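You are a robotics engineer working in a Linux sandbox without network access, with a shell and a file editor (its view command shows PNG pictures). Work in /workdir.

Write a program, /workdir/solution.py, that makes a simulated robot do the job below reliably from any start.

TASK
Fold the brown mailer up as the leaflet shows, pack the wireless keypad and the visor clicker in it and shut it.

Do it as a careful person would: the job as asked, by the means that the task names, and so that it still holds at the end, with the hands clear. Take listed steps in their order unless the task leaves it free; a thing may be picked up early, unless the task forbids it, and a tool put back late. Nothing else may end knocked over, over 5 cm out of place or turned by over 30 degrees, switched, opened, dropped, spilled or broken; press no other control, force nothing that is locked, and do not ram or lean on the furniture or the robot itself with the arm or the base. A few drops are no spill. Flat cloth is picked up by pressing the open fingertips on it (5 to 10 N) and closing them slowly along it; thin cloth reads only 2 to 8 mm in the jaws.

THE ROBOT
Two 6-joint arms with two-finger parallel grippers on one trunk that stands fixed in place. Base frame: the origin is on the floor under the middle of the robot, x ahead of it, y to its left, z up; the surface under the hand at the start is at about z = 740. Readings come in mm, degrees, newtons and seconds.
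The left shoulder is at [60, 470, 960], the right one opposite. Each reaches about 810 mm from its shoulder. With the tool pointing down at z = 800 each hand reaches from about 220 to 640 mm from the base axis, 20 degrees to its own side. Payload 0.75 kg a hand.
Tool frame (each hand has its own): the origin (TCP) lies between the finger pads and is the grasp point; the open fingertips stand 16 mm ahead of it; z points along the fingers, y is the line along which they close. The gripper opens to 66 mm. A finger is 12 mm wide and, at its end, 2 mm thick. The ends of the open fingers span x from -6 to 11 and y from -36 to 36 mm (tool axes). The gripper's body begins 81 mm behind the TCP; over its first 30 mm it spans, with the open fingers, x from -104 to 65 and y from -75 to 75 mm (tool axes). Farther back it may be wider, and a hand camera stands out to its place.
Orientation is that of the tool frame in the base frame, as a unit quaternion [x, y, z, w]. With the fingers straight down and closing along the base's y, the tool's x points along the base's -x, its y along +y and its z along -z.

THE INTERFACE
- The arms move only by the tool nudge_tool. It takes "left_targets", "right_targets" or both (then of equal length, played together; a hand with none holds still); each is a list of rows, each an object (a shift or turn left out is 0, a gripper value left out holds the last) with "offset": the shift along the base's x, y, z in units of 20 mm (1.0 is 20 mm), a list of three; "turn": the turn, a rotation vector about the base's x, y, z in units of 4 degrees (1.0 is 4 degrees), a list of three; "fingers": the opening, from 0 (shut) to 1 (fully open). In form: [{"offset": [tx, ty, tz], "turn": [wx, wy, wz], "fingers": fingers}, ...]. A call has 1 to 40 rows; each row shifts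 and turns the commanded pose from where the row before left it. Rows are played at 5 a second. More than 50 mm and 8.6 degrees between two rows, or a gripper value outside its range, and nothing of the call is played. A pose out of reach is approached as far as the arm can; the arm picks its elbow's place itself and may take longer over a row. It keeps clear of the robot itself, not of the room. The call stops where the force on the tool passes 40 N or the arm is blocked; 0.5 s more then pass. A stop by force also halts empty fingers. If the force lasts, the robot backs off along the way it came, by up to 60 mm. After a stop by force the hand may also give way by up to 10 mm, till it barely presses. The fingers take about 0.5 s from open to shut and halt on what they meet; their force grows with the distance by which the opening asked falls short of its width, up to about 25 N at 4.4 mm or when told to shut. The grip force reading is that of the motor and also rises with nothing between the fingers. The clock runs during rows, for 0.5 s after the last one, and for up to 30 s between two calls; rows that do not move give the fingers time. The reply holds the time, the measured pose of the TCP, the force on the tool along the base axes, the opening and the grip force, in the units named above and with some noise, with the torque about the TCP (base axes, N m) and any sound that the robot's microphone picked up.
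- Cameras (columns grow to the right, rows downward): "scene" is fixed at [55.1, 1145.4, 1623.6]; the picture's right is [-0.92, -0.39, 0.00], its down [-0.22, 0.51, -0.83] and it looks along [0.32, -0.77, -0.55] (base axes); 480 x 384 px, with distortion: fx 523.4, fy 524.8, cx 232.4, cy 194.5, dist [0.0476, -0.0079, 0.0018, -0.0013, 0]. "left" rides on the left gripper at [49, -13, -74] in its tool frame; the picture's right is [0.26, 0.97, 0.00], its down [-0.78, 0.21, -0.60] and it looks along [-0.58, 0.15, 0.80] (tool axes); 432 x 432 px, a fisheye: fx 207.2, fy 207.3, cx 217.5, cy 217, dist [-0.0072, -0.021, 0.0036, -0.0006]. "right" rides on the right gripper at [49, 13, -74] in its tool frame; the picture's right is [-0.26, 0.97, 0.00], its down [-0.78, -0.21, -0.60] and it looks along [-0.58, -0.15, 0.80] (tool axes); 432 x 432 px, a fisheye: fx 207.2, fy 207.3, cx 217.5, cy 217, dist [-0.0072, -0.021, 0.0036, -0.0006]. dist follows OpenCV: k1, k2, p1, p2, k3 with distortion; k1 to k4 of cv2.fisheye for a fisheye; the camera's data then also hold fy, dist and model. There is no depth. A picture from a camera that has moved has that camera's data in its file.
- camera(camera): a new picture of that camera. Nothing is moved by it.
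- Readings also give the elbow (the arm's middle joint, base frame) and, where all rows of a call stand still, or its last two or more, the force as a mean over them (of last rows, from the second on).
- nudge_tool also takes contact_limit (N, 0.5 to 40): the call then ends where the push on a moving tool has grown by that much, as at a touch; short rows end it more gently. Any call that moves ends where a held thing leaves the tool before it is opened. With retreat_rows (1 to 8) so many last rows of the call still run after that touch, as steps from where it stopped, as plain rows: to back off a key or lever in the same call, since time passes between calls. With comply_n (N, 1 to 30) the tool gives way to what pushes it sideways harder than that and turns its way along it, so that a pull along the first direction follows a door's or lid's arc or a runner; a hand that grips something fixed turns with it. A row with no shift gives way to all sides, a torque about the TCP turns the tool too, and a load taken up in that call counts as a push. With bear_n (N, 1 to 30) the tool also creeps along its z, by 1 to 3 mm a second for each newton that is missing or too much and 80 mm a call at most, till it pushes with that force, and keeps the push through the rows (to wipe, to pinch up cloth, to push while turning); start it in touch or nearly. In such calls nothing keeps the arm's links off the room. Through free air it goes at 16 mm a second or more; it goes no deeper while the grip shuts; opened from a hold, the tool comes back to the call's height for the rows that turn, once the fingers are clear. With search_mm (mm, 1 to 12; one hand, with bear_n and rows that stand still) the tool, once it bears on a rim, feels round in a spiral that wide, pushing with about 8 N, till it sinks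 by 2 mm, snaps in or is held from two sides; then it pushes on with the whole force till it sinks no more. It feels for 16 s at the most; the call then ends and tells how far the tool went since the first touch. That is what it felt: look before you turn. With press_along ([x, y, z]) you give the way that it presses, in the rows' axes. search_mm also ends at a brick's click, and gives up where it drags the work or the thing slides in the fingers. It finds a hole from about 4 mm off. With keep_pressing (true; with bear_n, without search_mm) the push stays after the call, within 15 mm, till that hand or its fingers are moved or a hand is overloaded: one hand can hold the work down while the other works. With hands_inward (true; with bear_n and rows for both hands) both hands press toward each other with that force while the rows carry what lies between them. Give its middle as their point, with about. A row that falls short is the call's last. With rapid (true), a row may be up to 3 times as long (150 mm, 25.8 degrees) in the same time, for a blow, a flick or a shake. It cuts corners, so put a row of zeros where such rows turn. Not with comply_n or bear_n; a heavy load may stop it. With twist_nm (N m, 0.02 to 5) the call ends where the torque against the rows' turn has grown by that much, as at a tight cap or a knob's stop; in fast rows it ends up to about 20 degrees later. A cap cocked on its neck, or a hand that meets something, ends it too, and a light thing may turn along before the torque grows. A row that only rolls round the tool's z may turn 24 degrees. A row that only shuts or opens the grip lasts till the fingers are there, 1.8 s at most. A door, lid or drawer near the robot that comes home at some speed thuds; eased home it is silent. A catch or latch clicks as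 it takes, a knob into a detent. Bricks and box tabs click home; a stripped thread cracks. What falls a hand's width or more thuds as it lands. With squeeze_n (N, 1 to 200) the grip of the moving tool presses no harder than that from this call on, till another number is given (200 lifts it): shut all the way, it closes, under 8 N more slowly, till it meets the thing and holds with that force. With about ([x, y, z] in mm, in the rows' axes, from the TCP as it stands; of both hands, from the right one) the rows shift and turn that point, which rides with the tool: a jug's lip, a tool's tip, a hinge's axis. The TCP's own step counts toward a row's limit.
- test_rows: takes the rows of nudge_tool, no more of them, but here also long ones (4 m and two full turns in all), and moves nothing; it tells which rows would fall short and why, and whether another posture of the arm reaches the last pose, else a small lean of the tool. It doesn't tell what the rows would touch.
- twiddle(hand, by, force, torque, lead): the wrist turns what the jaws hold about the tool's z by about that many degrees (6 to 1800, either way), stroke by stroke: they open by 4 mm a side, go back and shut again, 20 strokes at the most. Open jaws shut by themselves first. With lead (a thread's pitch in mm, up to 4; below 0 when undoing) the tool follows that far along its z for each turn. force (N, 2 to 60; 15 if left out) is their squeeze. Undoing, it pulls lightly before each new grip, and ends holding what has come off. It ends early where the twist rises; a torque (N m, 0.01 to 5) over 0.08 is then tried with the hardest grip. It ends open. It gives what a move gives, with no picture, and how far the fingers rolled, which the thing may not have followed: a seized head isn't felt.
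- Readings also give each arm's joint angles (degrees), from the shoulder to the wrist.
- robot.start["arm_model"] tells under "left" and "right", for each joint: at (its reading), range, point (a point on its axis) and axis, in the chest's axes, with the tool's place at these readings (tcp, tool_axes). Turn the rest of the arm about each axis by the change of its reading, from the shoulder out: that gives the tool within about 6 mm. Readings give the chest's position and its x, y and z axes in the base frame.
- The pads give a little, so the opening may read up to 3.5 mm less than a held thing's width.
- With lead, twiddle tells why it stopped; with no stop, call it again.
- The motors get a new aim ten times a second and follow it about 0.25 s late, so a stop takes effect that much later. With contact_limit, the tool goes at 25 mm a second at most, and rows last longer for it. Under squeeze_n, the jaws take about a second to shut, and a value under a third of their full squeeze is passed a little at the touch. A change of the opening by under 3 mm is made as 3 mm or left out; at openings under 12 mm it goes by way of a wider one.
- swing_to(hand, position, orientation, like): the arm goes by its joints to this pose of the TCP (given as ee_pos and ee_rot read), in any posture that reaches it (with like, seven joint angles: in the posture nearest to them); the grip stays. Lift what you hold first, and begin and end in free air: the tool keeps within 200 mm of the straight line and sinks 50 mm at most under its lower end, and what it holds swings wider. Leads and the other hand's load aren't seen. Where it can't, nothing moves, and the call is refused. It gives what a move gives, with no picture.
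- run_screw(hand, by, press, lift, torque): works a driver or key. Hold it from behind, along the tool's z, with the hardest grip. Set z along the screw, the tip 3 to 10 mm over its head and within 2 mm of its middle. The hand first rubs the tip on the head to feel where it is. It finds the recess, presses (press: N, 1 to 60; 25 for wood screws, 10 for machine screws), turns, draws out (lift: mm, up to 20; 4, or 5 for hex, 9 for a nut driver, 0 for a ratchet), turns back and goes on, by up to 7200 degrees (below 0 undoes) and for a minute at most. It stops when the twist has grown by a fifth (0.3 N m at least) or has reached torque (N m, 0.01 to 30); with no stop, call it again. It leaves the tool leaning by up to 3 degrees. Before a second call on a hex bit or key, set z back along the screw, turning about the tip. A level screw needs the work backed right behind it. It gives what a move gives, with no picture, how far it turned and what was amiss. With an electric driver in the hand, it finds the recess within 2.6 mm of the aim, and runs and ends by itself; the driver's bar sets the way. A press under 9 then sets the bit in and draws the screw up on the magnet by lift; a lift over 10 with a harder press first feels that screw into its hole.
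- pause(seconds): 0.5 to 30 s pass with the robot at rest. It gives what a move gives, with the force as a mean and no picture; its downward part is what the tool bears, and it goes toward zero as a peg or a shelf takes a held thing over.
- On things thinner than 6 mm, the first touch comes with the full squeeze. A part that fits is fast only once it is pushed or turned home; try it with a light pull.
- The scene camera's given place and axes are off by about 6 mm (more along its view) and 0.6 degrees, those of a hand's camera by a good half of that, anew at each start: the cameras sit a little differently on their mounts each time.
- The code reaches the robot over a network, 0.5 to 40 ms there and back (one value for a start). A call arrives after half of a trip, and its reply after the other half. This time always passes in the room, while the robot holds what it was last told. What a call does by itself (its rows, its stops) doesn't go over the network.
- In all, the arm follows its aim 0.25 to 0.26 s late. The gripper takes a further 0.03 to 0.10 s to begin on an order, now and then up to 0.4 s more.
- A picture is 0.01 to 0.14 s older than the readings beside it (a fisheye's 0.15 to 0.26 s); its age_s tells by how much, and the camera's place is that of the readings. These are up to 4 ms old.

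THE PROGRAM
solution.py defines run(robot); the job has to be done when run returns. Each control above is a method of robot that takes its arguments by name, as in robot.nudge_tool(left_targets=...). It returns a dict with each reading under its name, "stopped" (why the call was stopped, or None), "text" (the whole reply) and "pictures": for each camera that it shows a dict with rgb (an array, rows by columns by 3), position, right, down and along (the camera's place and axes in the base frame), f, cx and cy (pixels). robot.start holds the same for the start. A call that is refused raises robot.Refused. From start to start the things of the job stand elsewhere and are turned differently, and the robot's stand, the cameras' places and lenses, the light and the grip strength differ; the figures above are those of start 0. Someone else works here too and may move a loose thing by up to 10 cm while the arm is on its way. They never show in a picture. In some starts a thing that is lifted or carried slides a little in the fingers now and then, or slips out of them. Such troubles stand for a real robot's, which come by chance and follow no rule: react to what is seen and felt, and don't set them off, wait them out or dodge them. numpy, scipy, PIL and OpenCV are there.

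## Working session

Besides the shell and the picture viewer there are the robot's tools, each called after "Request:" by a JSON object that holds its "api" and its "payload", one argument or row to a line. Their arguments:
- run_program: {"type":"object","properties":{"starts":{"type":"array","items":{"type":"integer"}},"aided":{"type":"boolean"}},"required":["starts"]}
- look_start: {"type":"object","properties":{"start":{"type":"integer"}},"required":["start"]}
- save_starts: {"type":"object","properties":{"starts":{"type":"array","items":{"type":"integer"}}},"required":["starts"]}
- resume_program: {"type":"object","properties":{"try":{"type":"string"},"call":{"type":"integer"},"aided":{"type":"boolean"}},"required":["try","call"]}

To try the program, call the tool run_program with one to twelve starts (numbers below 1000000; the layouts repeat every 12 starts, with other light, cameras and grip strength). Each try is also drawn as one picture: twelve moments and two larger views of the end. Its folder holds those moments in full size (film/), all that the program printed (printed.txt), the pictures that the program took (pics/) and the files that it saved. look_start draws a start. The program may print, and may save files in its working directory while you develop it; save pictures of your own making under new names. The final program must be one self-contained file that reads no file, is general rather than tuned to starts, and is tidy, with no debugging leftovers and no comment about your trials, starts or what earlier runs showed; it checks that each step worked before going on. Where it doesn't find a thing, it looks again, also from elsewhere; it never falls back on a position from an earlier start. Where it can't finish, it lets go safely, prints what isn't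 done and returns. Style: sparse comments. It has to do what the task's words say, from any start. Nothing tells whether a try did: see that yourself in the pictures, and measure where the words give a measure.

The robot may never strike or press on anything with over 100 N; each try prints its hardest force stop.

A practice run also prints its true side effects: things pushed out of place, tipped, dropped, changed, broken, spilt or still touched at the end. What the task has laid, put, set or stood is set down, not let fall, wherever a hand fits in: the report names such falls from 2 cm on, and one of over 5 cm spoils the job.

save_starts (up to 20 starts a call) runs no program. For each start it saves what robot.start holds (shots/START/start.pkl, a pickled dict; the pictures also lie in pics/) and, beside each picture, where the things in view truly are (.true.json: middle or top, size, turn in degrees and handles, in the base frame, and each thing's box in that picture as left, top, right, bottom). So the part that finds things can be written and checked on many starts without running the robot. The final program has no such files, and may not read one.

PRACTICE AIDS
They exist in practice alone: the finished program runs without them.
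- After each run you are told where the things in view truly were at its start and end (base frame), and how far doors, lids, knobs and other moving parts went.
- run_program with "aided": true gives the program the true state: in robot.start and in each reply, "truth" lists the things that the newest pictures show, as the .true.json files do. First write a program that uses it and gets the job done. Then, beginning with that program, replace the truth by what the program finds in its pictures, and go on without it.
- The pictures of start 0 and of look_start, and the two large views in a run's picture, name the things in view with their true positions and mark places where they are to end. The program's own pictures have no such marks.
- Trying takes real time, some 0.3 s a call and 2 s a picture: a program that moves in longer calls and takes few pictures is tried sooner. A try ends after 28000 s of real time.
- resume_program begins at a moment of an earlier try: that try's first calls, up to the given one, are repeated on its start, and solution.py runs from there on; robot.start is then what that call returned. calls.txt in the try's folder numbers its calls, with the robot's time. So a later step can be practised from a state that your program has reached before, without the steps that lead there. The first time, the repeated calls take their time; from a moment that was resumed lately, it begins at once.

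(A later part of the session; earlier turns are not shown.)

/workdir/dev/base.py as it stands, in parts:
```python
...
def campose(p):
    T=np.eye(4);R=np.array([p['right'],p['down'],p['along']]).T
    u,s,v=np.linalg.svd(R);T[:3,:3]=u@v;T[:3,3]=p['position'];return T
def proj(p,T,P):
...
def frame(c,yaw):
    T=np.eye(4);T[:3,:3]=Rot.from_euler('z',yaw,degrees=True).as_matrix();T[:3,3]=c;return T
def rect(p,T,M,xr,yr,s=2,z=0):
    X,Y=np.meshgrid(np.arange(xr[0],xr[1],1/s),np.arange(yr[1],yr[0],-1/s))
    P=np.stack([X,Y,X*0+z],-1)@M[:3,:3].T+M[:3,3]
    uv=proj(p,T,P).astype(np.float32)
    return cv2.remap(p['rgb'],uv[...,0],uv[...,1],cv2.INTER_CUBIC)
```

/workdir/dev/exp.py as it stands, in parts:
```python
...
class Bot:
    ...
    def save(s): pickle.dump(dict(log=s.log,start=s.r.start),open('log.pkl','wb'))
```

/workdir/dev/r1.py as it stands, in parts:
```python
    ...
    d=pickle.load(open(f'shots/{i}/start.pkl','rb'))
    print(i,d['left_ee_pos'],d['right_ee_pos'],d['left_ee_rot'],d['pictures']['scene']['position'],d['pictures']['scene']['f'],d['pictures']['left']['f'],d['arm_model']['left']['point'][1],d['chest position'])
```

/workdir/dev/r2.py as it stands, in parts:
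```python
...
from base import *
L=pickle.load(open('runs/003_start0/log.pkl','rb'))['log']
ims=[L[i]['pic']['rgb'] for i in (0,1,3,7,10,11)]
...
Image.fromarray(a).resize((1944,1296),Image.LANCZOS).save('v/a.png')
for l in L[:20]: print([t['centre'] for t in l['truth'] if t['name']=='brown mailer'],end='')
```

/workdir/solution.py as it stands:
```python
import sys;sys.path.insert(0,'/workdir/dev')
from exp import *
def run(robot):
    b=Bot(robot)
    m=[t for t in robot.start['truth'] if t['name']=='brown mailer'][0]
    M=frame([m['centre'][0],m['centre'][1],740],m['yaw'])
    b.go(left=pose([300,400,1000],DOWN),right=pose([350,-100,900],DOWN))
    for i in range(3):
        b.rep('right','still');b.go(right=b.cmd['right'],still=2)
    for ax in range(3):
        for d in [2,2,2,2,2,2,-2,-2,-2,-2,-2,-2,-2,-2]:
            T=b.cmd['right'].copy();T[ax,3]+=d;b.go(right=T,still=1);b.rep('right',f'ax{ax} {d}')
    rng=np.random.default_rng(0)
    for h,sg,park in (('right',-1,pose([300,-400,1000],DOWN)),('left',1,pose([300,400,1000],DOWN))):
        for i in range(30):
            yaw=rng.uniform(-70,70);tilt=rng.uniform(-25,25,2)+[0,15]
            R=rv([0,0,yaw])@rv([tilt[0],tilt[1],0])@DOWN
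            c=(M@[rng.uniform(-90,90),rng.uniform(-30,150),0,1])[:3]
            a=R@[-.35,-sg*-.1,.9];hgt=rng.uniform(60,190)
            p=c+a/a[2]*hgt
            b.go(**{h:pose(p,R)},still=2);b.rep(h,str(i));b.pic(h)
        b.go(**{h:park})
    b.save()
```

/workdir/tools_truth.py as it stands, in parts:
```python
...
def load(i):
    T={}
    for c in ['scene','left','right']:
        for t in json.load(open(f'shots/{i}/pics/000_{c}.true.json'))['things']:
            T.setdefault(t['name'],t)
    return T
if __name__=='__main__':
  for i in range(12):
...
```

View /workdir/v/a.png

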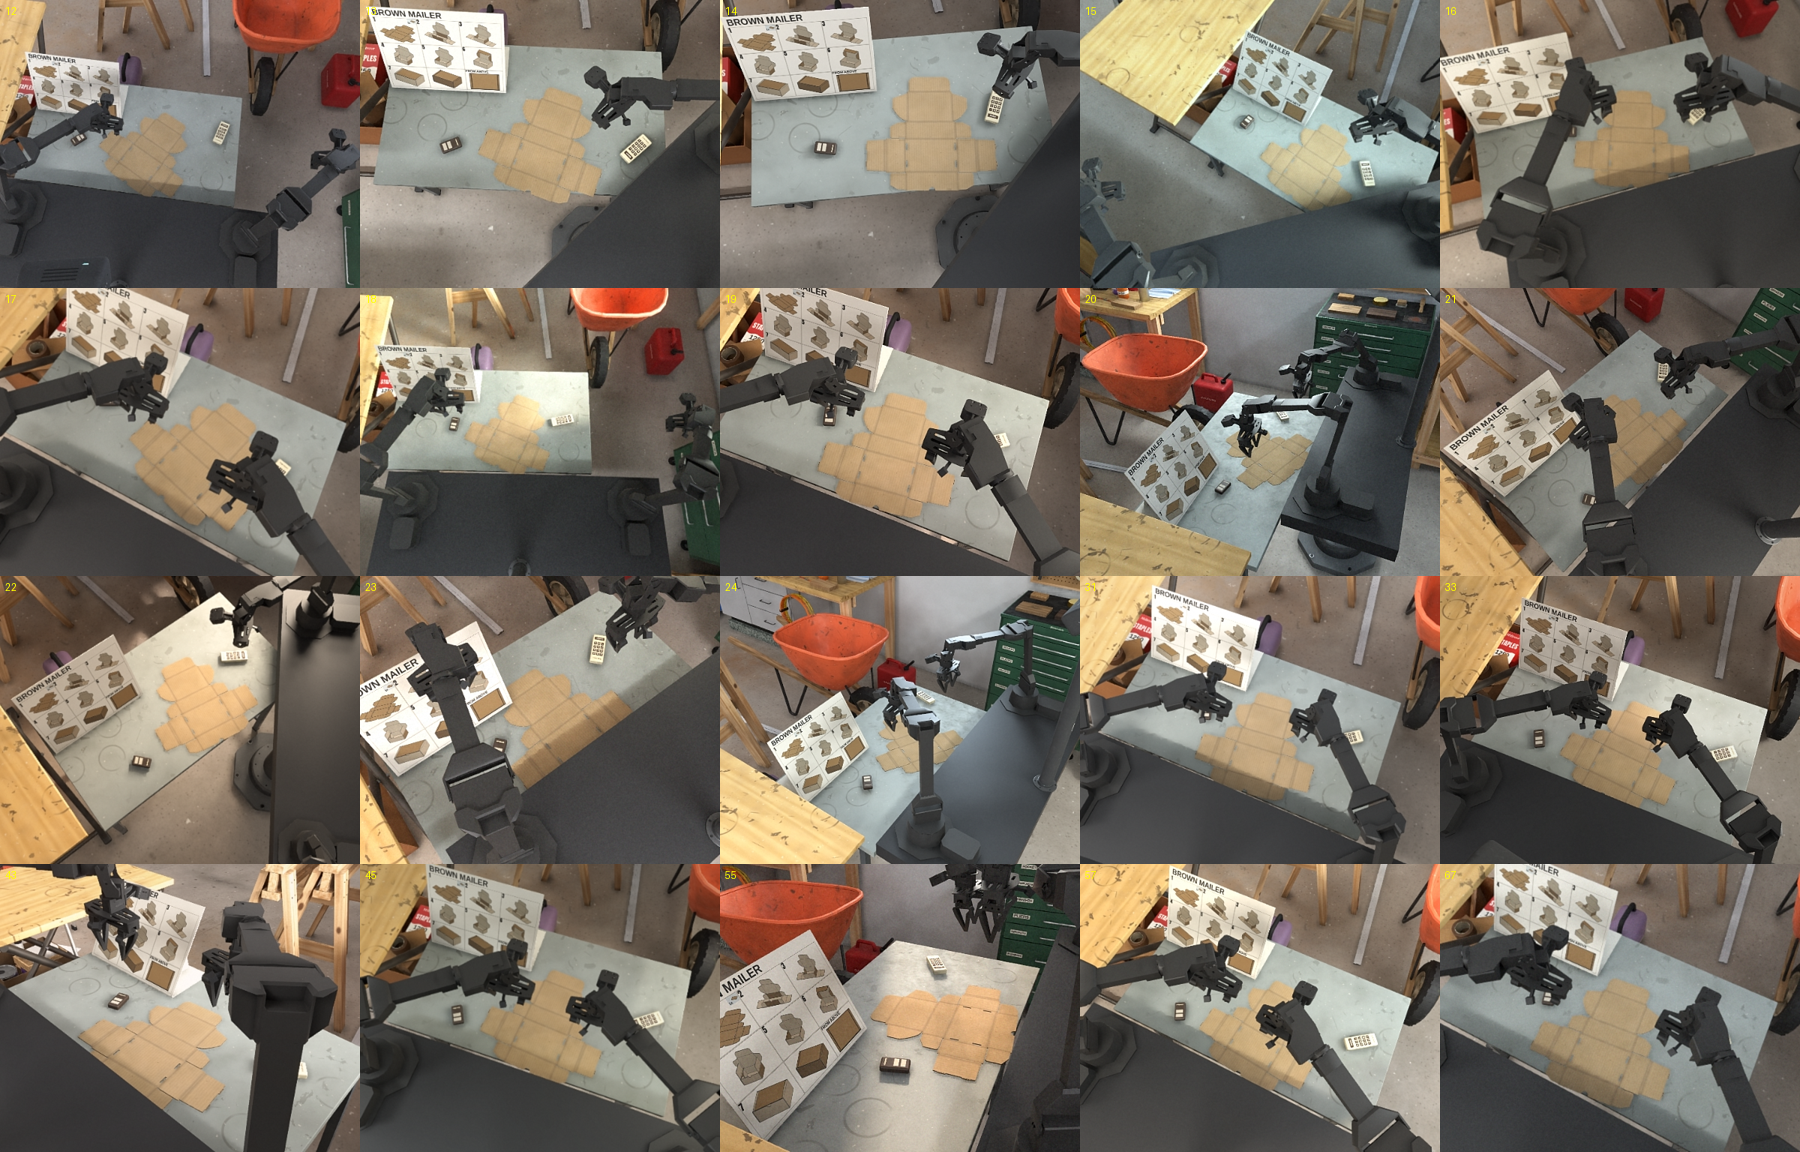

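```bash
cd /workdir
cat > dev/fit0.py <<'E'
import sys;sys.path[:0]=['/workdir','/workdir/dev']
from base import *
from scipy.optimize import least_squares
from scipy.ndimage import map_coordinates, gaussian_filter
np.set_printoptions(precision=2,suppress=True,linewidth=200)
HALF=[(10,-117.5),(85,-117.5),(85,-115),(112,-115),(137,-100),(137,-59),(137,-56.5),(149,-56.5),(149,-53),(215,-53),(215,53),(149,53),(149,56.5),(137,56.5),(137,59),(137,100),(112,115),(85,115),(80,120),(95,124),(110,136),(122,155),(128,172),(128,202),(77,221),(77,227),(72,227),(72,270),(68,279),(58,283),(0,283)]
def edges(half):
    P=[];N=[]
    for sg in (1,-1):
        for a,b in zip(half[:-1],half[1:]):
            a=np.array(a,float);b=np.array(b,float);L=np.linalg.norm(b-a)
            if L<10: continue
            n=np.array([b[1]-a[1],a[0]-b[0]])/L
            for t in np.arange(3,L-2,4): P.append((a+(b-a)*t/L)*[sg,1]);N.append(n*[sg,1])
    return np.c_[P,np.zeros(len(P))],np.c_[N,np.zeros(len(N))]
def delta(x):
    T=np.eye(4);T[:3,:3]=Rot.from_rotvec(np.radians(x[3:6])).as_matrix();T[:3,3]=x[:3];return T
def fit(p,T,M,half=HALF):
    P,N=edges(half);P=P@M[:3,:3].T+M[:3,3];N=N@M[:3,:3].T
    im=gaussian_filter(p['rgb'].astype(float),(.5,.5,0))
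    for R in (30,20,12,6,3,3):
        uv=proj(p,T,P);tn=proj(p,T,P+np.cross([0,0,1],N)*.5)-uv;n=np.c_[tn[:,1],-tn[:,0]];n/=np.linalg.norm(n,axis=1)[:,None]
        n*=np.sign(((proj(p,T,P+N*.5)-uv)*n).sum(1))[:,None]
        s=np.arange(-R-2,R+2.1,.5);q=uv[:,None]+n[:,None]*s[:,None]
        c=np.stack([map_coordinates(im[...,k],[q[...,1],q[...,0]],order=1) for k in range(3)],-1)
        f=c[...,0]-c[...,2];g=f[:,:-4]-f[:,4:];lum=c.mean(-1)
        k=np.clip(g.argmax(1),1,g.shape[1]-2);i=np.arange(len(k));a,b,cc=g[i,k-1],g[i,k],g[i,k+1]
        off=s[k+2]+.5*np.clip(.5*(a-cc)/np.minimum(a-2*b+cc,-1e-6),-1,1)
        ok=(b>20)&(lum[i,np.minimum(k+7,len(s)-1)]>70)
        tg=uv+n*off[:,None]
        r=least_squares(lambda x:((proj(p,T@delta(x),P[ok])-tg[ok])*n[ok]).sum(1),np.zeros(6),loss='cauchy',f_scale=max(.5,R/6))
        T=T@delta(r.x)
    return T,ok.sum(),np.median(abs(r.fun))
if __name__=='__main__':
    L=pickle.load(open('runs/003_start0/log.pkl','rb'))['log']
    M=frame([348,23,743],-118);acc=[];W=[]
    for i in range(9):
        p=L[i]['pic'];T0=campose(p);T,n,e=fit(p,T0,M)
        st=L[i]['state'];E=np.eye(4);E[:3,:3]=Rot.from_quat(st['right_ee_rot']).as_matrix();E[:3,3]=st['right_ee_pos']
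        E2=T@np.linalg.inv(T0)@E;D=np.linalg.inv(E)@E2
        print(i,n,round(e,2),'tcp err base',E2[:3,3]-E[:3,3],'tool',D[:3,3],'rot tool',Rot.from_matrix(D[:3,:3]).as_rotvec(degrees=True),st['right_joint angles'])
        if i in (1,7): acc.append(rect(p,T,M,(40,230),(-130,300),4))
    a=np.hstack(acc)
    for k in range(2):
        cv2.polylines(a,[np.int32([((x-40)*4+760*k,(300-y)*4) for x,y in HALF])],False,(255,0,0),1)
    Image.fromarray(a).save('v/a.png')
E
python3 dev/fit0.py
```

```text
0 263 0.25 tcp err base [ 0.86 -1.85  4.8 ] tool [-0.86 -2.65 -4.41] rot tool [-5.06  2.87 -1.75] [61.6, 61.6, 0.0, 16.8, -10.2, 103.1, 44.8]
1 257 0.27 tcp err base [3.4  3.16 7.82] tool [-1.12  4.32 -7.93] rot tool [-6.09  0.71  0.28] [34.5, 43.5, 0.0, 77.4, 20.7, 73.5, 16.1]
2 230 0.35 tcp err base [ 0.22 -0.77  4.68] tool [ 1.74 -1.05 -4.29] rot tool [-6.19  1.37 -3.16] [46.7, 70.3, 0.0, 17.5, 4.6, 112.4, 22.4]
3 155 0.34 tcp err base [  6.27 -11.14  -2.63] tool [-12.03  -4.53   2.24] rot tool [1.78 1.49 3.74] [58.2, 32.0, 0.0, 93.9, -22.0, 32.6, 119.6]
4 269 0.25 tcp err base [5.54 4.4  9.91] tool [ 2.71  6.48 -9.94] rot tool [-6.21  2.91 -1.75] [26.6, 43.3, 0.0, 74.3, 27.9, 91.4, 33.2]
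5 253 0.25 tcp err base [10.34 -2.31  5.38] tool [-9.87 -1.24 -6.5 ] rot tool [-3.09 -1.2   3.64] [38.0, 20.1, 0.0, 124.4, 42.3, 31.0, -5.7]
6 292 0.29 tcp err base [18.75 -1.45 14.19] tool [ -3.02  16.97 -16.06] rot tool [-6.7   0.85 -0.29] [20.7, 45.6, 0.0, 89.3, 60.3, 69.9, 17.9]
7 279 0.31 tcp err base [5.78 1.2  5.76] tool [-4.38  3.7  -5.93] rot tool [-3.6   1.42  3.16] [46.9, 13.7, 0.0, 121.6, 28.9, 41.3, 33.8]
8 148 0.39 tcp err base [ 18.73 -18.91   3.98] tool [-16.47  20.35  -6.22] rot tool [-3.89 -1.55  3.18] [32.4, 35.9, 0.0, 117.2, 137.5, 25.4, -14.4]
```

View /workdir/v/a.png

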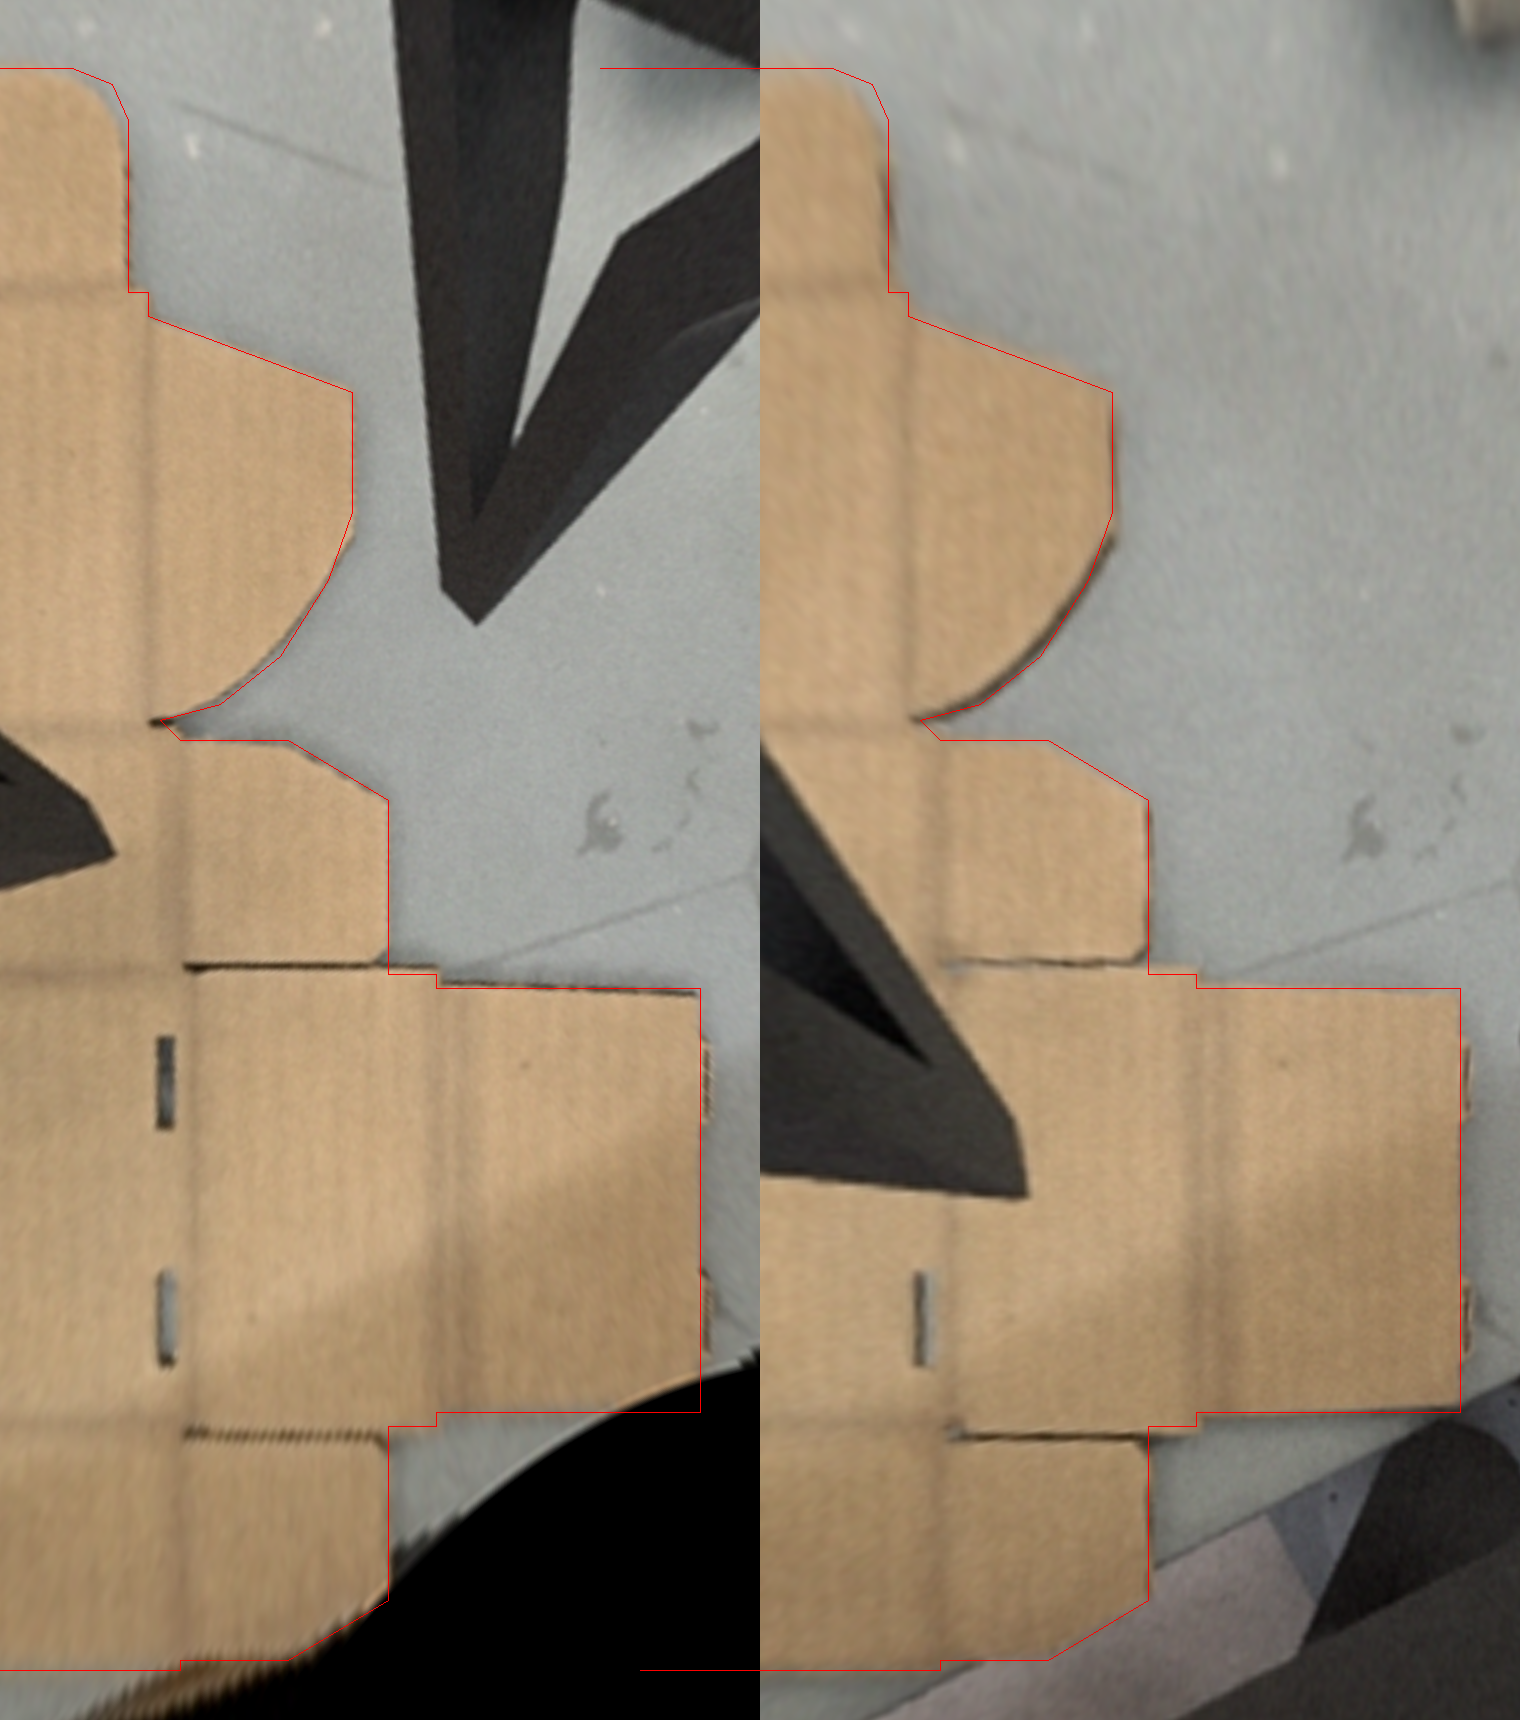

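```bash
cd /workdir; cat > dev/kin.py <<'E'
import numpy as np
from scipy.spatial.transform import Rotation as Rot
HANDS=('left','right');SIDE={'left':-1,'right':1}
LO=np.array([-175,-104,2,-175,-105,-175.]);HI=np.array([175,70,178,175,126,175.])
def pose(p=(0,0,0),R=np.eye(3)):
    T=np.eye(4);T[:3,:3]=R;T[:3,3]=p;return T
def unit(v):
    v=np.array(v,float);return v/np.linalg.norm(v)
def aim(z,y):
    z=unit(z);y=np.array(y,float);y=unit(y-z*(y@z));return np.array([np.cross(y,z),y,z]).T
def rv(v): return Rot.from_rotvec(np.radians(v)).as_matrix()
def vr(R): return Rot.from_matrix(R[:3,:3]).as_rotvec(degrees=True)
def rot(axis,deg):
    c,s=np.cos(np.radians(deg)),np.sin(np.radians(deg));R=np.eye(3);i,j=(axis+1)%3,(axis+2)%3
    R[i,i]=R[j,j]=c;R[j,i]=s;R[i,j]=-s;return R
def frame(c,yaw): return pose(c,rot(2,yaw))
def at(T,P): return np.asarray(P,float)@T[:3,:3].T+T[:3,3]
inv=np.linalg.inv
DOWN=aim([0,0,-1],[0,1,0]);R0=aim([1,0,0],[0,1,0])
def chain(h,q):
    s=SIDE[h];p=np.array([60,-470.*s,960]);R=np.eye(3);P=[];A=[]
    for ax,sg,a,off in ((2,s,q[0],(0,0,0)),(1,1,q[1],(60,0,300)),(1,1,q[2]-90,(200,0,0)),(0,s,q[3],(100,0,0)),(1,1,q[4],(105,0,0)),(0,s,q[5],(95,0,0))):
        P.append(p);A.append(R[:,ax]*sg);R=R@rot(ax,sg*a);p=p+R@off
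    return pose(p,R@R0),np.array(P),np.array(A)
def fk(h,q): return chain(h,q)[0]
def ik_all(h,T):
    s=SIDE[h];w=T[:3,3]-200*T[:3,2]-[60,-470.*s,960];r=np.hypot(w[0],w[1]);d=np.linalg.norm(w);L=np.hypot(60,300)
    if d>L+299.9: return []
    q1=np.degrees(np.arctan2(w[1],w[0]));up=np.pi/2-np.arctan2(w[2],r)-np.arccos((L*L+d*d-9e4)/(2*L*d))
    q2=np.degrees(up-np.arctan2(60,300));ph=np.degrees(np.arctan2(L*np.cos(up)-w[2],r-L*np.sin(up)))
    R=(rot(2,q1)@rot(1,ph)).T@T[:3,:3]@R0.T;out=[]
    for sg in (1,-1):
        b=sg*np.degrees(np.arccos(np.clip(R[0,0],-1,1)));a=np.degrees(np.arctan2(sg*R[1,0],-sg*R[2,0]));c=np.degrees(np.arctan2(sg*R[0,1],sg*R[0,2]))
        out.append(np.array([s*q1,q2,ph+90-q2,s*a,b,s*c]))
    return out
def ik(h,T,q0,margin=2):
    c=[q for q in ik_all(h,T) if np.all(q>LO+margin) and np.all(q<HI-margin)]
    return min(c,key=lambda q:np.abs(q-q0).sum()) if c else None
def joints(st,h): return np.delete(np.array(st[h+'_joint angles'],float),2)
def reading(st,h): return pose(st[h+'_ee_pos'],Rot.from_quat(st[h+'_ee_rot']).as_matrix())
E
cat > dev/exp.py <<'E'
import pickle
from kin import *
np.set_printoptions(precision=1,suppress=True,linewidth=200)
class Bot:
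    def __init__(s,robot):
        s.r=robot;s.log=[];s.last=robot.start;s.truth={}
        s.cmd={h:s.read(h) for h in HANDS};s.q={h:joints(s.last,h) for h in HANDS};s.note(robot.start)
    def note(s,r):
        for t in r.get('truth',[]): s.truth[t['name'].replace('brown mailer ','')]=t
    def read(s,h): return reading(s.last,h)
    def play(s,paths,fingers={},still=0,**kw):
        n=max(len(p) for p in paths.values());rows={}
        for h,p in paths.items():
            p=list(p)+[p[-1]]*(n+still-len(p));rows[h]=[]
            for a,b in zip([s.cmd[h]]+p,p):
                r={'offset':list((b[:3,3]-a[:3,3])/20),'turn':list(vr(b[:3,:3]@a[:3,:3].T)/4)}
                if h in fingers: r['fingers']=fingers[h]
                rows[h].append(r)
        for i in range(0,n+still,40):
            s.last=s.r.nudge_tool(**{h+'_targets':r[i:i+40] for h,r in rows.items()},**kw);s.note(s.last)
            odd=[l for l in s.last['text'].split('\n') if l.split(':')[0].replace(' ','_') not in KNOWN and 'joints allow' not in l]
            if odd: print('ODD',odd)
            if s.last['stopped']: break
        for h,p in paths.items(): s.cmd[h]=s.read(h) if s.last['stopped'] else p[-1].copy()
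        return s.last
    def jpath(s,h,q,rate=7):
        q0=min(ik_all(h,s.cmd[h]),key=lambda x:abs(x-joints(s.last,h)).sum())
        n=int(max(abs(q-q0)*[2,2,2,1,1,1])/rate)+1
        while True:
            p=[fk(h,q0+(q-q0)*(i+1)/n) for i in range(n)]
            if all(np.linalg.norm(a[:3,3]-b[:3,3])<45 and np.linalg.norm(vr(b@inv(a)))<8 for a,b in zip([s.cmd[h]]+p,p)): return p
            n+=1
    def swing(s,still=1,**G):
        return s.play({h:s.jpath(h,ik(h,T,joints(s.last,h))) for h,T in G.items()},still=still)
    def rep(s,h,tag=''):
        T=s.read(h)
        print(tag,h,'pos',T[:3,3],'err',T[:3,3]-s.cmd[h][:3,3],vr(T@inv(s.cmd[h])),'F',s.last[h+'_ft_force'],'w',s.last[h+'_grip_width'],'q',joints(s.last,h))
    def pic(s,c,tag=''):
        r=s.r.camera(camera=c);p=r['pictures'][c];s.note(r)
        s.log.append(dict(cam=c,tag=tag,pic=p,truth=r.get('truth'),state={k:v for k,v in s.last.items() if k not in('pictures','truth')},cmd={h:s.cmd[h].copy() for h in HANDS}))
        return p
    def save(s): pickle.dump(dict(log=s.log,start=s.r.start),open('log.pkl','wb'))
KNOWN={'time','chest_position','chest_axes'}|{h+'_'+k for h in HANDS for k in ('ee_pos','ee_rot','ft_force','moment','grip_width','finger_force','joint_angles','elbow','mean_force')}
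E
cat > solution.py <<'E'
import sys;sys.path.insert(0,'/workdir/dev')
from exp import *
def run(robot):
    b=Bot(robot)
    m=b.truth['brown mailer'];M=frame([m['centre'][0],m['centre'][1],740],m['yaw'])
    park={h:pose([280,-330*SIDE[h],1050],DOWN) for h in HANDS}
    b.swing(**park)
    rng=np.random.default_rng(0)
    for h in HANDS:
        i=0
        while i<45:
            az=rng.uniform(0,360);tl=rng.uniform(0,50)
            R=rv(tl*np.array([np.cos(np.radians(az)),np.sin(np.radians(az)),0]))@rot(2,rng.uniform(-180,180))@DOWN
            c=at(M,[rng.uniform(-90,90),rng.uniform(-30,150),0])
            a=R@[-.62,-SIDE[h]*.15,.77];hgt=rng.uniform(150,230)
            if a[2]>-.6: continue
            T=pose(c+a/a[2]*hgt-R@[49,0,-74],R);q=ik(h,T,joints(b.last,h),6)
            if q is None or abs(q[3])>130 or T[0,3]<290 or T[0,3]>480 or at(T,[0,0,-200])[0]<200: continue
            p=b.jpath(h,q)
            if min(x[2,3] for x in p)<815 or min(x[0,3] for x in p)<260 or max(x[0,3] for x in p)>500 or max(x[2,2] for x in p)>-.5: continue
            b.play({h:p},still=3);b.rep(h,str(i));b.pic(h);i+=1
        b.swing(**{h:park[h]})
        for f in (0,.25,.5,1):
            b.play({h:[b.cmd[h]]},{h:f},still=5);b.pic(h,'grip')
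    b.save()
E
python3 - <<'E'
import sys;sys.path.insert(0,'/workdir/dev')
from exp import *
for i in (0,1,5):
    d=pickle.load(open(f'/workdir/shots/{i}/start.pkl','rb'))
    for h in HANDS:
        q=np.delete(d['arm_model'][h]['at'],2);T=fk(h,q);print(T[:3,3]-reading(d,h)[:3,3],vr(T@inv(reading(d,h))),ik(h,T,q)-q)
E
```

```text
[ 0.1 -0.3 -0.3] [ 0.1  0.1 -0. ] [ 0.  0.  0.  0. -0.  0.]
[ 0.1  0.4 -0.6] [-0. -0.  0.] [ 0.  0.  0. -0. -0.  0.]
[ 0.3  0.3 -0.4] [-0.1  0.1  0. ] [-0.  0.  0. -0. -0. -0.]
[ 0.2  0.3 -0.3] [0.  0.1 0. ] [ 0. -0.  0.  0. -0.  0.]
[ 0.4 -0.1 -0.4] [ 0.1  0.1 -0. ] [ 0.  0. -0.  0.  0.  0.]
[-0.   0.7 -0.4] [0.  0.  0.1] [ 0. -0.  0. -0. -0.  0.]
```

Request:
{"api": "run_program", "payload": {
  "starts": [55,19],
  "aided": true
}}

```text
start 55: the simulator could not run this start; take another

start 19: the program ran to its end; ended at 295 s after 202 calls; force stops 5, the hardest at 49 N; side effects: none; picture: runs/005_start19/film.png
truly, at the start (base frame, mm): brown mailer middle [315.0, 5.0, 741.0], turned -84.0 degrees; wireless keypad middle [530.0, -281.0, 749.0], turned -144.0 degrees; brown mailer inside top [319.0, 5.0, 743.0], turned -84.0 degrees; visor clicker middle [429.0, 254.0, 748.0], turned 108.0 degrees; brown mailer left back ear middle [389.0, 122.0, 741.0], turned to 0.0 degrees (shut 90.0, open 0.0); brown mailer left wall top middle [300.0, 157.0, 741.0], turned to 0.0 degrees (shut 90.0, open 0.0); brown mailer left inner wall middle [296.0, 190.0, 741.0], turned to 0.0 degrees (shut 90.0, open 0.0); brown mailer left outer wall middle [303.0, 123.0, 741.0], turned to -0.0 degrees (shut 90.0, open 0.0); brown mailer left lid wing middle [477.0, 121.0, 741.0], turned to 0.0 degrees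 (shut 90.0, open 0.0); brown mailer back wall middle [401.0, 13.0, 741.0], turned to -0.0 degrees (shut 90.0, open 0.0); brown mailer lid middle [486.0, 22.0, 741.0], turned to -0.0 degrees (shut 90.0, open 0.0); brown mailer left front ear middle [219.0, 105.0, 741.0], turned to -0.0 degrees (shut 90.0, open 0.0); brown mailer right wall top middle [330.0, -148.0, 741.0], turned to 0.0 degrees (shut 90.0, open 0.0); brown mailer right inner wall middle [333.0, -181.0, 741.0], turned to 0.0 degrees (shut 90.0, open 0.0); brown mailer right outer wall middle [327.0, -114.0, 741.0], turned to -0.0 degrees (shut 90.0, open 0.0); brown mailer right front ear middle [240.0, -113.0, 741.0], turned to -0.0 degrees (shut 90.0, open 0.0)
truly, at the end (base frame, mm): brown mailer middle [315.0, 5.0, 741.0], turned -84.0 degrees; wireless keypad middle [530.0, -281.0, 749.0], turned -144.0 degrees; brown mailer inside top [319.0, 5.0, 743.0], turned -84.0 degrees; visor clicker middle [429.0, 254.0, 748.0], turned 108.0 degrees; brown mailer right lid wing middle [497.0, -77.0, 741.0], turned to 0.0 degrees (shut 90.0, open 0.0); brown mailer right back ear middle [411.0, -96.0, 741.0], turned to 0.0 degrees (shut 90.0, open 0.0); brown mailer lid middle [486.0, 22.0, 741.0], turned to -0.0 degrees (shut 90.0, open 0.0); brown mailer tuck flap middle [568.0, 30.0, 741.0], turned to -0.0 degrees (shut 90.0, open 0.0); brown mailer right inner wall middle [333.0, -181.0, 741.0], turned to 0.0 degrees (shut 90.0, open 0.0); brown mailer right wall top middle [330.0, -148.0, 741.0], turned to 0.0 degrees (shut 90.0, open 0.0); brown mailer right outer wall middle [327.0, -114.0, 741.0], turned to -0.0 degrees (shut 90.0, open 0.0); brown mailer back wall middle [401.0, 13.0, 741.0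], turned to -0.0 degrees (shut 90.0, open 0.0); brown mailer left lid wing middle [477.0, 121.0, 741.0], turned to 0.0 degrees (shut 90.0, open 0.0); brown mailer right front ear middle [240.0, -113.0, 741.0], turned to -0.0 degrees (shut 90.0, open 0.0); brown mailer left back ear middle [389.0, 122.0, 741.0], turned to 0.0 degrees (shut 90.0, open 0.0); brown mailer front wall middle [228.0, -4.0, 741.0], turned to 0.0 degrees (shut 90.0, open 0.0)
truly, parts that move: brown mailer left back ear turns from 90 (shut) to 0 (open) degrees: 0 at the start, 0 to 0 on the way, 0 at the end; brown mailer left wall top turns from 90 (shut) to 0 (open) degrees: 0 at the start, 0 to 0 on the way, 0 at the end; brown mailer left inner wall turns from 90 (shut) to 0 (open) degrees: 0 at the start, 0 to 0 on the way, 0 at the end; brown mailer left outer wall turns from 90 (shut) to 0 (open) degrees: -0 at the start, -0 to -0 on the way, -0 at the end; brown mailer left lid wing turns from 90 (shut) to 0 (open) degrees: 0 at the start, 0 to 0 on the way, 0 at the end; brown mailer back wall turns from 90 (shut) to 0 (open) degrees: -0 at the start, -0 to -0 on the way, -0 at the end; brown mailer lid turns from 90 (shut) to 0 (open) degrees: -0 at the start, -0 to -0 on the way, -0 at the end; brown mailer left front ear turns from 90 (shut) to 0 (open) degrees: -0 at the start, -0 to -0 on the way, -0 at the end
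.3, 1.8, -5.4] w 61.4 q [  23.7   11.6  140.6  134.5   43.8 -105.8]
ODD ['right hand out of reach, approached as far as the arm can: row 18 (row 18: the arm would meet the other arm; short by 5.0 mm and 8.0 degrees)', 'stops so far: 6, the hardest at 49 N']
37 right pos [ 441.1 -190.3  865.3] err [  70.1 -254.2   -2.7] [-20.  101.9 -65.4] F [-7.3, -21.2, -1.3] w 61.0 q [  20.1   60.8   48.7   46.7  114.6 -125.7]
ODD ['stops so far: 6, the hardest at 49 N']
38 right pos [ 475.5 -355.4  876.1] err [  47.1 -222.5   -4.5] [ 96.3  23.2 -65.4] F [4.4, -0.5, -5.3] w 61.4 q [  -9.1   30.6  129.   110.8   73.2 -137.4]
ODD ['stops so far: 6, the hardest at 49 N']
39 right pos [ 409.9 -399.   874.4] err [  50.3 -221.4   -1.9] [ 83.2  22.8 -81.6] F [2.9, 0.0, -4.8] w 61.4 q [ -20.2   25.5  142.2  104.3   75.8 -131.6]
ODD ['right hand out of reach, approached as far as the arm can: row 5 (row 5: joint 4 at its end (1 is at the shoulder); short by 5.0 mm and 2.0 degrees)', 'stops so far: 6, the hardest at 49 N']
40 right pos [ 428.9 -331.1  872.3] err [  75.  -423.6   21. ] [ 12.7 -76.6 -28.4] F [2.1, -0.5, -8.5] w 61.4 q [  18.2   22.1  151.8  174.9   70.9 -137.4]
ODD ['right hand out of reach, approached as far as the arm can: row 1 (row 1: joint 4 at its end (1 is at the shoulder); short by 4.0 mm and 6.0 degrees)', 'stops so far: 6, the hardest at 49 N']
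41 right pos [ 428.9 -331.4  872.2] err [  16.2 -361.7  -12.6] [-41.8 -84.4  70.3] F [1.4, 1.1, -6.6] w 61.4 q [  18.3   21.8  151.8  175.2   70.3 -137.5]
ODD ['right hand out of reach, approached as far as the arm can: row 21 (row 21: joint 5 at its end (1 is at the shoulder); short by 3.0 mm and 3.0 degrees)', 'stops so far: 6, the hardest at 49 N']
42 right pos [ 396.5 -415.7  857.4] err [  60.8 -278.2    8. ] [29.7 65.7 -4.6] F [-10.4, 1.0, 1.5] w 61.4 q [  -2.5   53.5   74.1   24.7  124.3 -130.4]
ODD ['stops so far: 6, the hardest at 49 N']
43 right pos [ 403.4 -315.1  831.7] err [  60.2 -282.3    3.4] [-47.  -19.5 -52.7] F [3.5, 4.5, -5.4] w 61.4 q [  54.1   43.2  110.   -70.    87.6 -133. ]
ODD ['stops so far: 6, the hardest at 49 N']
44 right pos [ 363.7 -362.7  903.4] err [  61.1 -278.5    8.9] [ 50.7 -50.7  -3.6] F [3.4, -1.4, -6.0] w 61.4 q [ -10.8    8.8  157.8  118.7   68.  -138.1]
ODD ['stops so far: 6, the hardest at 49 N']
ODD ['stops so far: 6, the hardest at 49 N']
ODD ['stops so far: 6, the hardest at 49 N']
ODD ['stops so far: 6, the hardest at 49 N']
ODD ['stops so far: 6, the hardest at 49 N']
```

```bash
cd /workdir; ls runs; grep -v "^ODD \['stops" runs/005_start19/printed.txt | cut -c1-230 | awk '/ODD/ || NR%6==0' | head -50; cat runs/004*/calls.txt | tail -3; tail -3 runs/004*/printed.txt | cut -c1-300
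```

```text
002_start0
003_start0
005_start19
005_start55
5 left pos [423.5  46.6 822.4] err [-0.7  2.9  1.6] [0.3 1.8 0.2] F [-6.9, 10.4, -0.2] w 65.9 q [ 53.3  52.4  52.7 -11.3  77.2 -73.1]
11 left pos [368.9 125.3 886. ] err [ 0.5  2.3 -7.7] [ 1.8  2.5 -0.3] F [3.2, -5.1, -3.9] w 65.9 q [ 62.4  18.8 109.5 -54.1  44.7 -31. ]
ODD ['left hand out of reach, approached as far as the arm can: row 16 (row 16: joint 6 at its end (1 is at the shoulder); short by 9.0 mm and 4.0 degrees)']
ODD ['left hand out of reach, approached as far as the arm can: row 10 (row 10: the arm is stretched; short by 13.0 mm and 7.0 degrees)']
ODD ['left hand out of reach, approached as far as the arm can: row 1 (row 1: the arm is stretched; short by 8.0 mm and 4.0 degrees)']
ODD ['left hand out of reach, approached as far as the arm can: row 3 (row 3: joint 6 at its end (1 is at the shoulder); short by 5.0 mm and 2.0 degrees)']
19 left pos [ 314.2 -133.2  954.4] err [  15.8 -136.6   59.1] [-19.2  55.8  51.4] F [6.2, -11.6, -0.3] w 65.9 q [ 59.3  39.   64.6  42.2  41.7 146.2]
ODD ['left hand out of reach, approached as far as the arm can: row 5 (row 5: the arm is stretched; short by 6.0 mm and 5.0 degrees)']
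ODD ['left hand out of reach, approached as far as the arm can: row 1 (row 1: the arm is stretched; short by 8.0 mm and 6.0 degrees)']
ODD ['left hand out of reach, approached as far as the arm can: row 7 (row 7: joint 6 at its end (1 is at the shoulder); short by 3.0 mm and 6.0 degrees)']
22 left pos [ 307.3 -160.7  937.8] err [-94.  -99.   88.2] [-64.4  32.2  36.6] F [6.2, -10.6, -3.0] w 65.9 q [ 66.3  39.2  69.9  23.7  19.5 175. ]
ODD ['left hand out of reach, approached as far as the arm can: row 10 (row 10: joint 2 at its end (1 is at the shoulder); short by 2.0 mm and 6.0 degrees)']
ODD ['left hand out of reach, approached as far as the arm can: row 1 (row 1: joint 2 at its end (1 is at the shoulder); short by 5.0 mm and 3.0 degrees)']
ODD ['left hand out of reach, approached as far as the arm can: row 1 (row 1: joint 2 at its end (1 is at the shoulder); short by 6.0 mm and 7.0 degrees)']
25 left pos [ 304.1 -106.4  933.2] err [-154.2 -266.1  100.4] [ -65.7   -4.1 -101.3] F [-2.6, 1.2, 1.1] w 65.9 q [ 51.7  69.8  13.2  56.4  92.9 149.7]
ODD ['left hand out of reach, approached as far as the arm can: row 8 (row 8: joint 6 at its end (1 is at the shoulder); short by 14.0 mm and 6.0 degrees)']
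ODD ['left hand out of reach, approached as far as the arm can: row 1 (row 1: joint 6 at its end (1 is at the shoulder); short by 6.0 mm and 6.0 degrees)']
ODD ['left hand out of reach, approached as far as the arm can: row 4 (row 4: joint 6 at its end (1 is at the shoulder); short by 3.0 mm and 3.0 degrees)']
28 left pos [ 249.9 -155.1  939.2] err [-182.3 -200.    92.9] [-47.4  22.2 -35.6] F [-7.0, 10.5, -1.0] w 65.9 q [ 59.7  64.4  20.4  50.2  81.6 174.4]
ODD ['left hand out of reach, approached as far as the arm can: row 4 (row 4: joint 6 at its end (1 is at the shoulder); short by 3.0 mm and 5.0 degrees)']
ODD ['left hand out of reach, approached as far as the arm can: row 7 (row 7: joint 2 at its end (1 is at the shoulder); short by 5.0 mm and 5.0 degrees)']
ODD ['left hand out of reach, approached as far as the arm can: row 1 (row 1: joint 2 at its end (1 is at the shoulder); short by 13.0 mm and 7.0 degrees)']
ODD ['left hand out of reach, approached as far as the arm can: row 14 (row 14: joint 4 at its end (1 is at the shoulder); short by 7.0 mm and 7.0 degrees)']
ODD ['left hand out of reach, approached as far as the arm can: row 1 (row 1: joint 4 at its end (1 is at the shoulder); short by 3.0 mm and 6.0 degrees)']
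ODD ['left hand out of reach, approached as far as the arm can: row 4 (row 4: joint 2 at its end (1 is at the shoulder); short by 6.0 mm and 4.0 degrees)']
ODD ['left hand out of reach, approached as far as the arm can: row 4 (row 4: joint 2 at its end (1 is at the shoulder); short by 6.0 mm and 2.0 degrees)']
ODD ['left hand out of reach, approached as far as the arm can: row 1 (row 1: joint 2 at its end (1 is at the shoulder); short by 10.0 mm and 7.0 degrees)']
38 left pos [ 357.3 -263.   959.6] err [ -20.9 -381.4   71.9] [-52.9 -57.7 -48.8] F [2.4, -1.8, -0.2] w 65.9 q [ 62.9  70.6  24.4  88.1  20.3 154.4]
ODD ['left hand out of reach, approached as far as the arm can: row 3 (row 3: joint 4 at its end (1 is at the shoulder); short by 4.0 mm and 7.0 degrees)']
ODD ['left hand out of reach, approached as far as the arm can: row 1 (row 1: joint 4 at its end (1 is at the shoulder); short by 7.0 mm and 5.0 degrees)']
ODD ['left hand out of reach, approached as far as the arm can: row 1 (row 1: the arm is stretched; short by 3.0 mm and 6.0 degrees)']
41 left pos [ 348.6 -265.   924.6] err [   4.8 -289.5   92.1] [-56.3 -66.2 -36.9] F [-0.5, 1.1, -3.4] w 65.9 q [ 68.3  67.3  35.6 165.2   4.5  86.1]
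ODD ['left hand out of reach, approached as far as the arm can: row 1 (row 1: joint 4 at its end (1 is at the shoulder); short by 2.0 mm and 6.0 degrees)']
ODD ['left hand out of reach, approached as far as the arm can: row 1 (row 1: joint 4 at its end (1 is at the shoulder); short by 7.0 mm and 4.0 degrees)']
ODD ['left hand out of reach, approached as far as the arm can: row 1 (row 1: the arm is stretched; short by 7.0 mm and 7.0 degrees)']
44 left pos [ 358.1 -264.3  941.6] err [-115.9 -358.2   70.5] [-81.1 -22.5   8.2] F [0.4, 9.0, 1.3] w 65.9 q [ 67.7  67.2  33.7 166.5   4.2  81.9]
ODD ['left hand out of reach, approached as far as the arm can: row 3 (row 3: joint 2 at its end (1 is at the shoulder); short by 29.0 mm and 8.0 degrees)']
ODD ['right hand out of reach, approached as far as the arm can: row 6 (row 6: the arm would meet the other arm; short by 12.0 mm and 5.0 degrees)', 'stops so far: 2, the hardest at 49 N', 'stopped in row 6 (right hand): the force
ODD ['right hand out of reach, approached as far as the arm can: row 5 (row 5: the arm would meet the other arm; short by 10.0 mm and 1.0 degrees)', 'stops so far: 3, the hardest at 49 N', 'stopped in row 5 (right hand): the force
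2 right pos [ 401.2 -184.6  983.5] err [0. 0. 0.] [-0. -0.  0.] F [4.2, 5.2, 4.4] w 65.9 q [ 41.3  11.8  90.   -3.4  69.2 -18.8]
ODD ['right hand out of reach, approached as far as the arm can: row 7 (row 7: the arm would meet the other arm; short by 8.0 mm and 5.0 degrees)', 'stops so far: 3, the hardest at 49 N']
ODD ['right hand out of reach, approached as far as the arm can: row 10 (row 10: the arm would meet the other arm; short by 13.0 mm and 8.0 degrees)', 'stops so far: 5, the hardest at 49 N', 'stopped in row 10 (right hand): the fo
ODD ['right hand out of reach, approached as far as the arm can: row 4 (row 4: the arm would meet the other arm; short by 3.0 mm and 0.0 degrees)', 'stops so far: 5, the hardest at 49 N']
ODD ['right hand out of reach, approached as far as the arm can: row 1 (row 1: the arm would meet the other arm; short by 5.0 mm and 4.0 degrees)', 'stops so far: 5, the hardest at 49 N']
ODD ['right hand out of reach, approached as far as the arm can: row 5 (row 5: the arm would meet the other arm; short by 9.0 mm and 4.0 degrees)', 'stops so far: 6, the hardest at 49 N']
9 right pos [ 503.3 -162.1  910.4] err [ 111.8 -215.8   79.4] [ 34.8  19.9 -77.1] F [-0.8, -24.2, 14.1] w 59.9 q [ 40.9  33.9  70.9 -18.3  67.3 -84.2]
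ODD ['right hand out of reach, approached as far as the arm can: row 16 (row 16: joint 2 at its end (1 is at the shoulder); short by 7.0 mm and 3.0 degrees)', 'stops so far: 6, the hardest at 49 N']
14 right pos [ 443.8 -231.4  924.9] err [  71.5 -179.    64.4] [ 29.    2.3 -78.8] F [-5.3, -3.3, -1.3] w 61.4 q [ 26.   13.4 101.2  17.1  51.9  -3.1]
ODD ['right hand out of reach, approached as far as the arm can: row 18 (row 18: joint 6 at its end (1 is at the shoulder); short by 11.0 mm and 7.0 degrees)', 'stops so far: 6, the hardest at 49 N']
19 right pos [ 436.3 -341.3  924.6] err [  79.8 -221.9   60.8] [ 42.6  28.  -32.6] F [6.9, 0.6, -2.0] w 61.4 q [  1.1   6.3 119.3  50.7  51.8 -97.3]cat: 'runs/004*/calls.txt': No such file or directory
tail: cannot open 'runs/004*/printed.txt' for reading: No such file or directory
```

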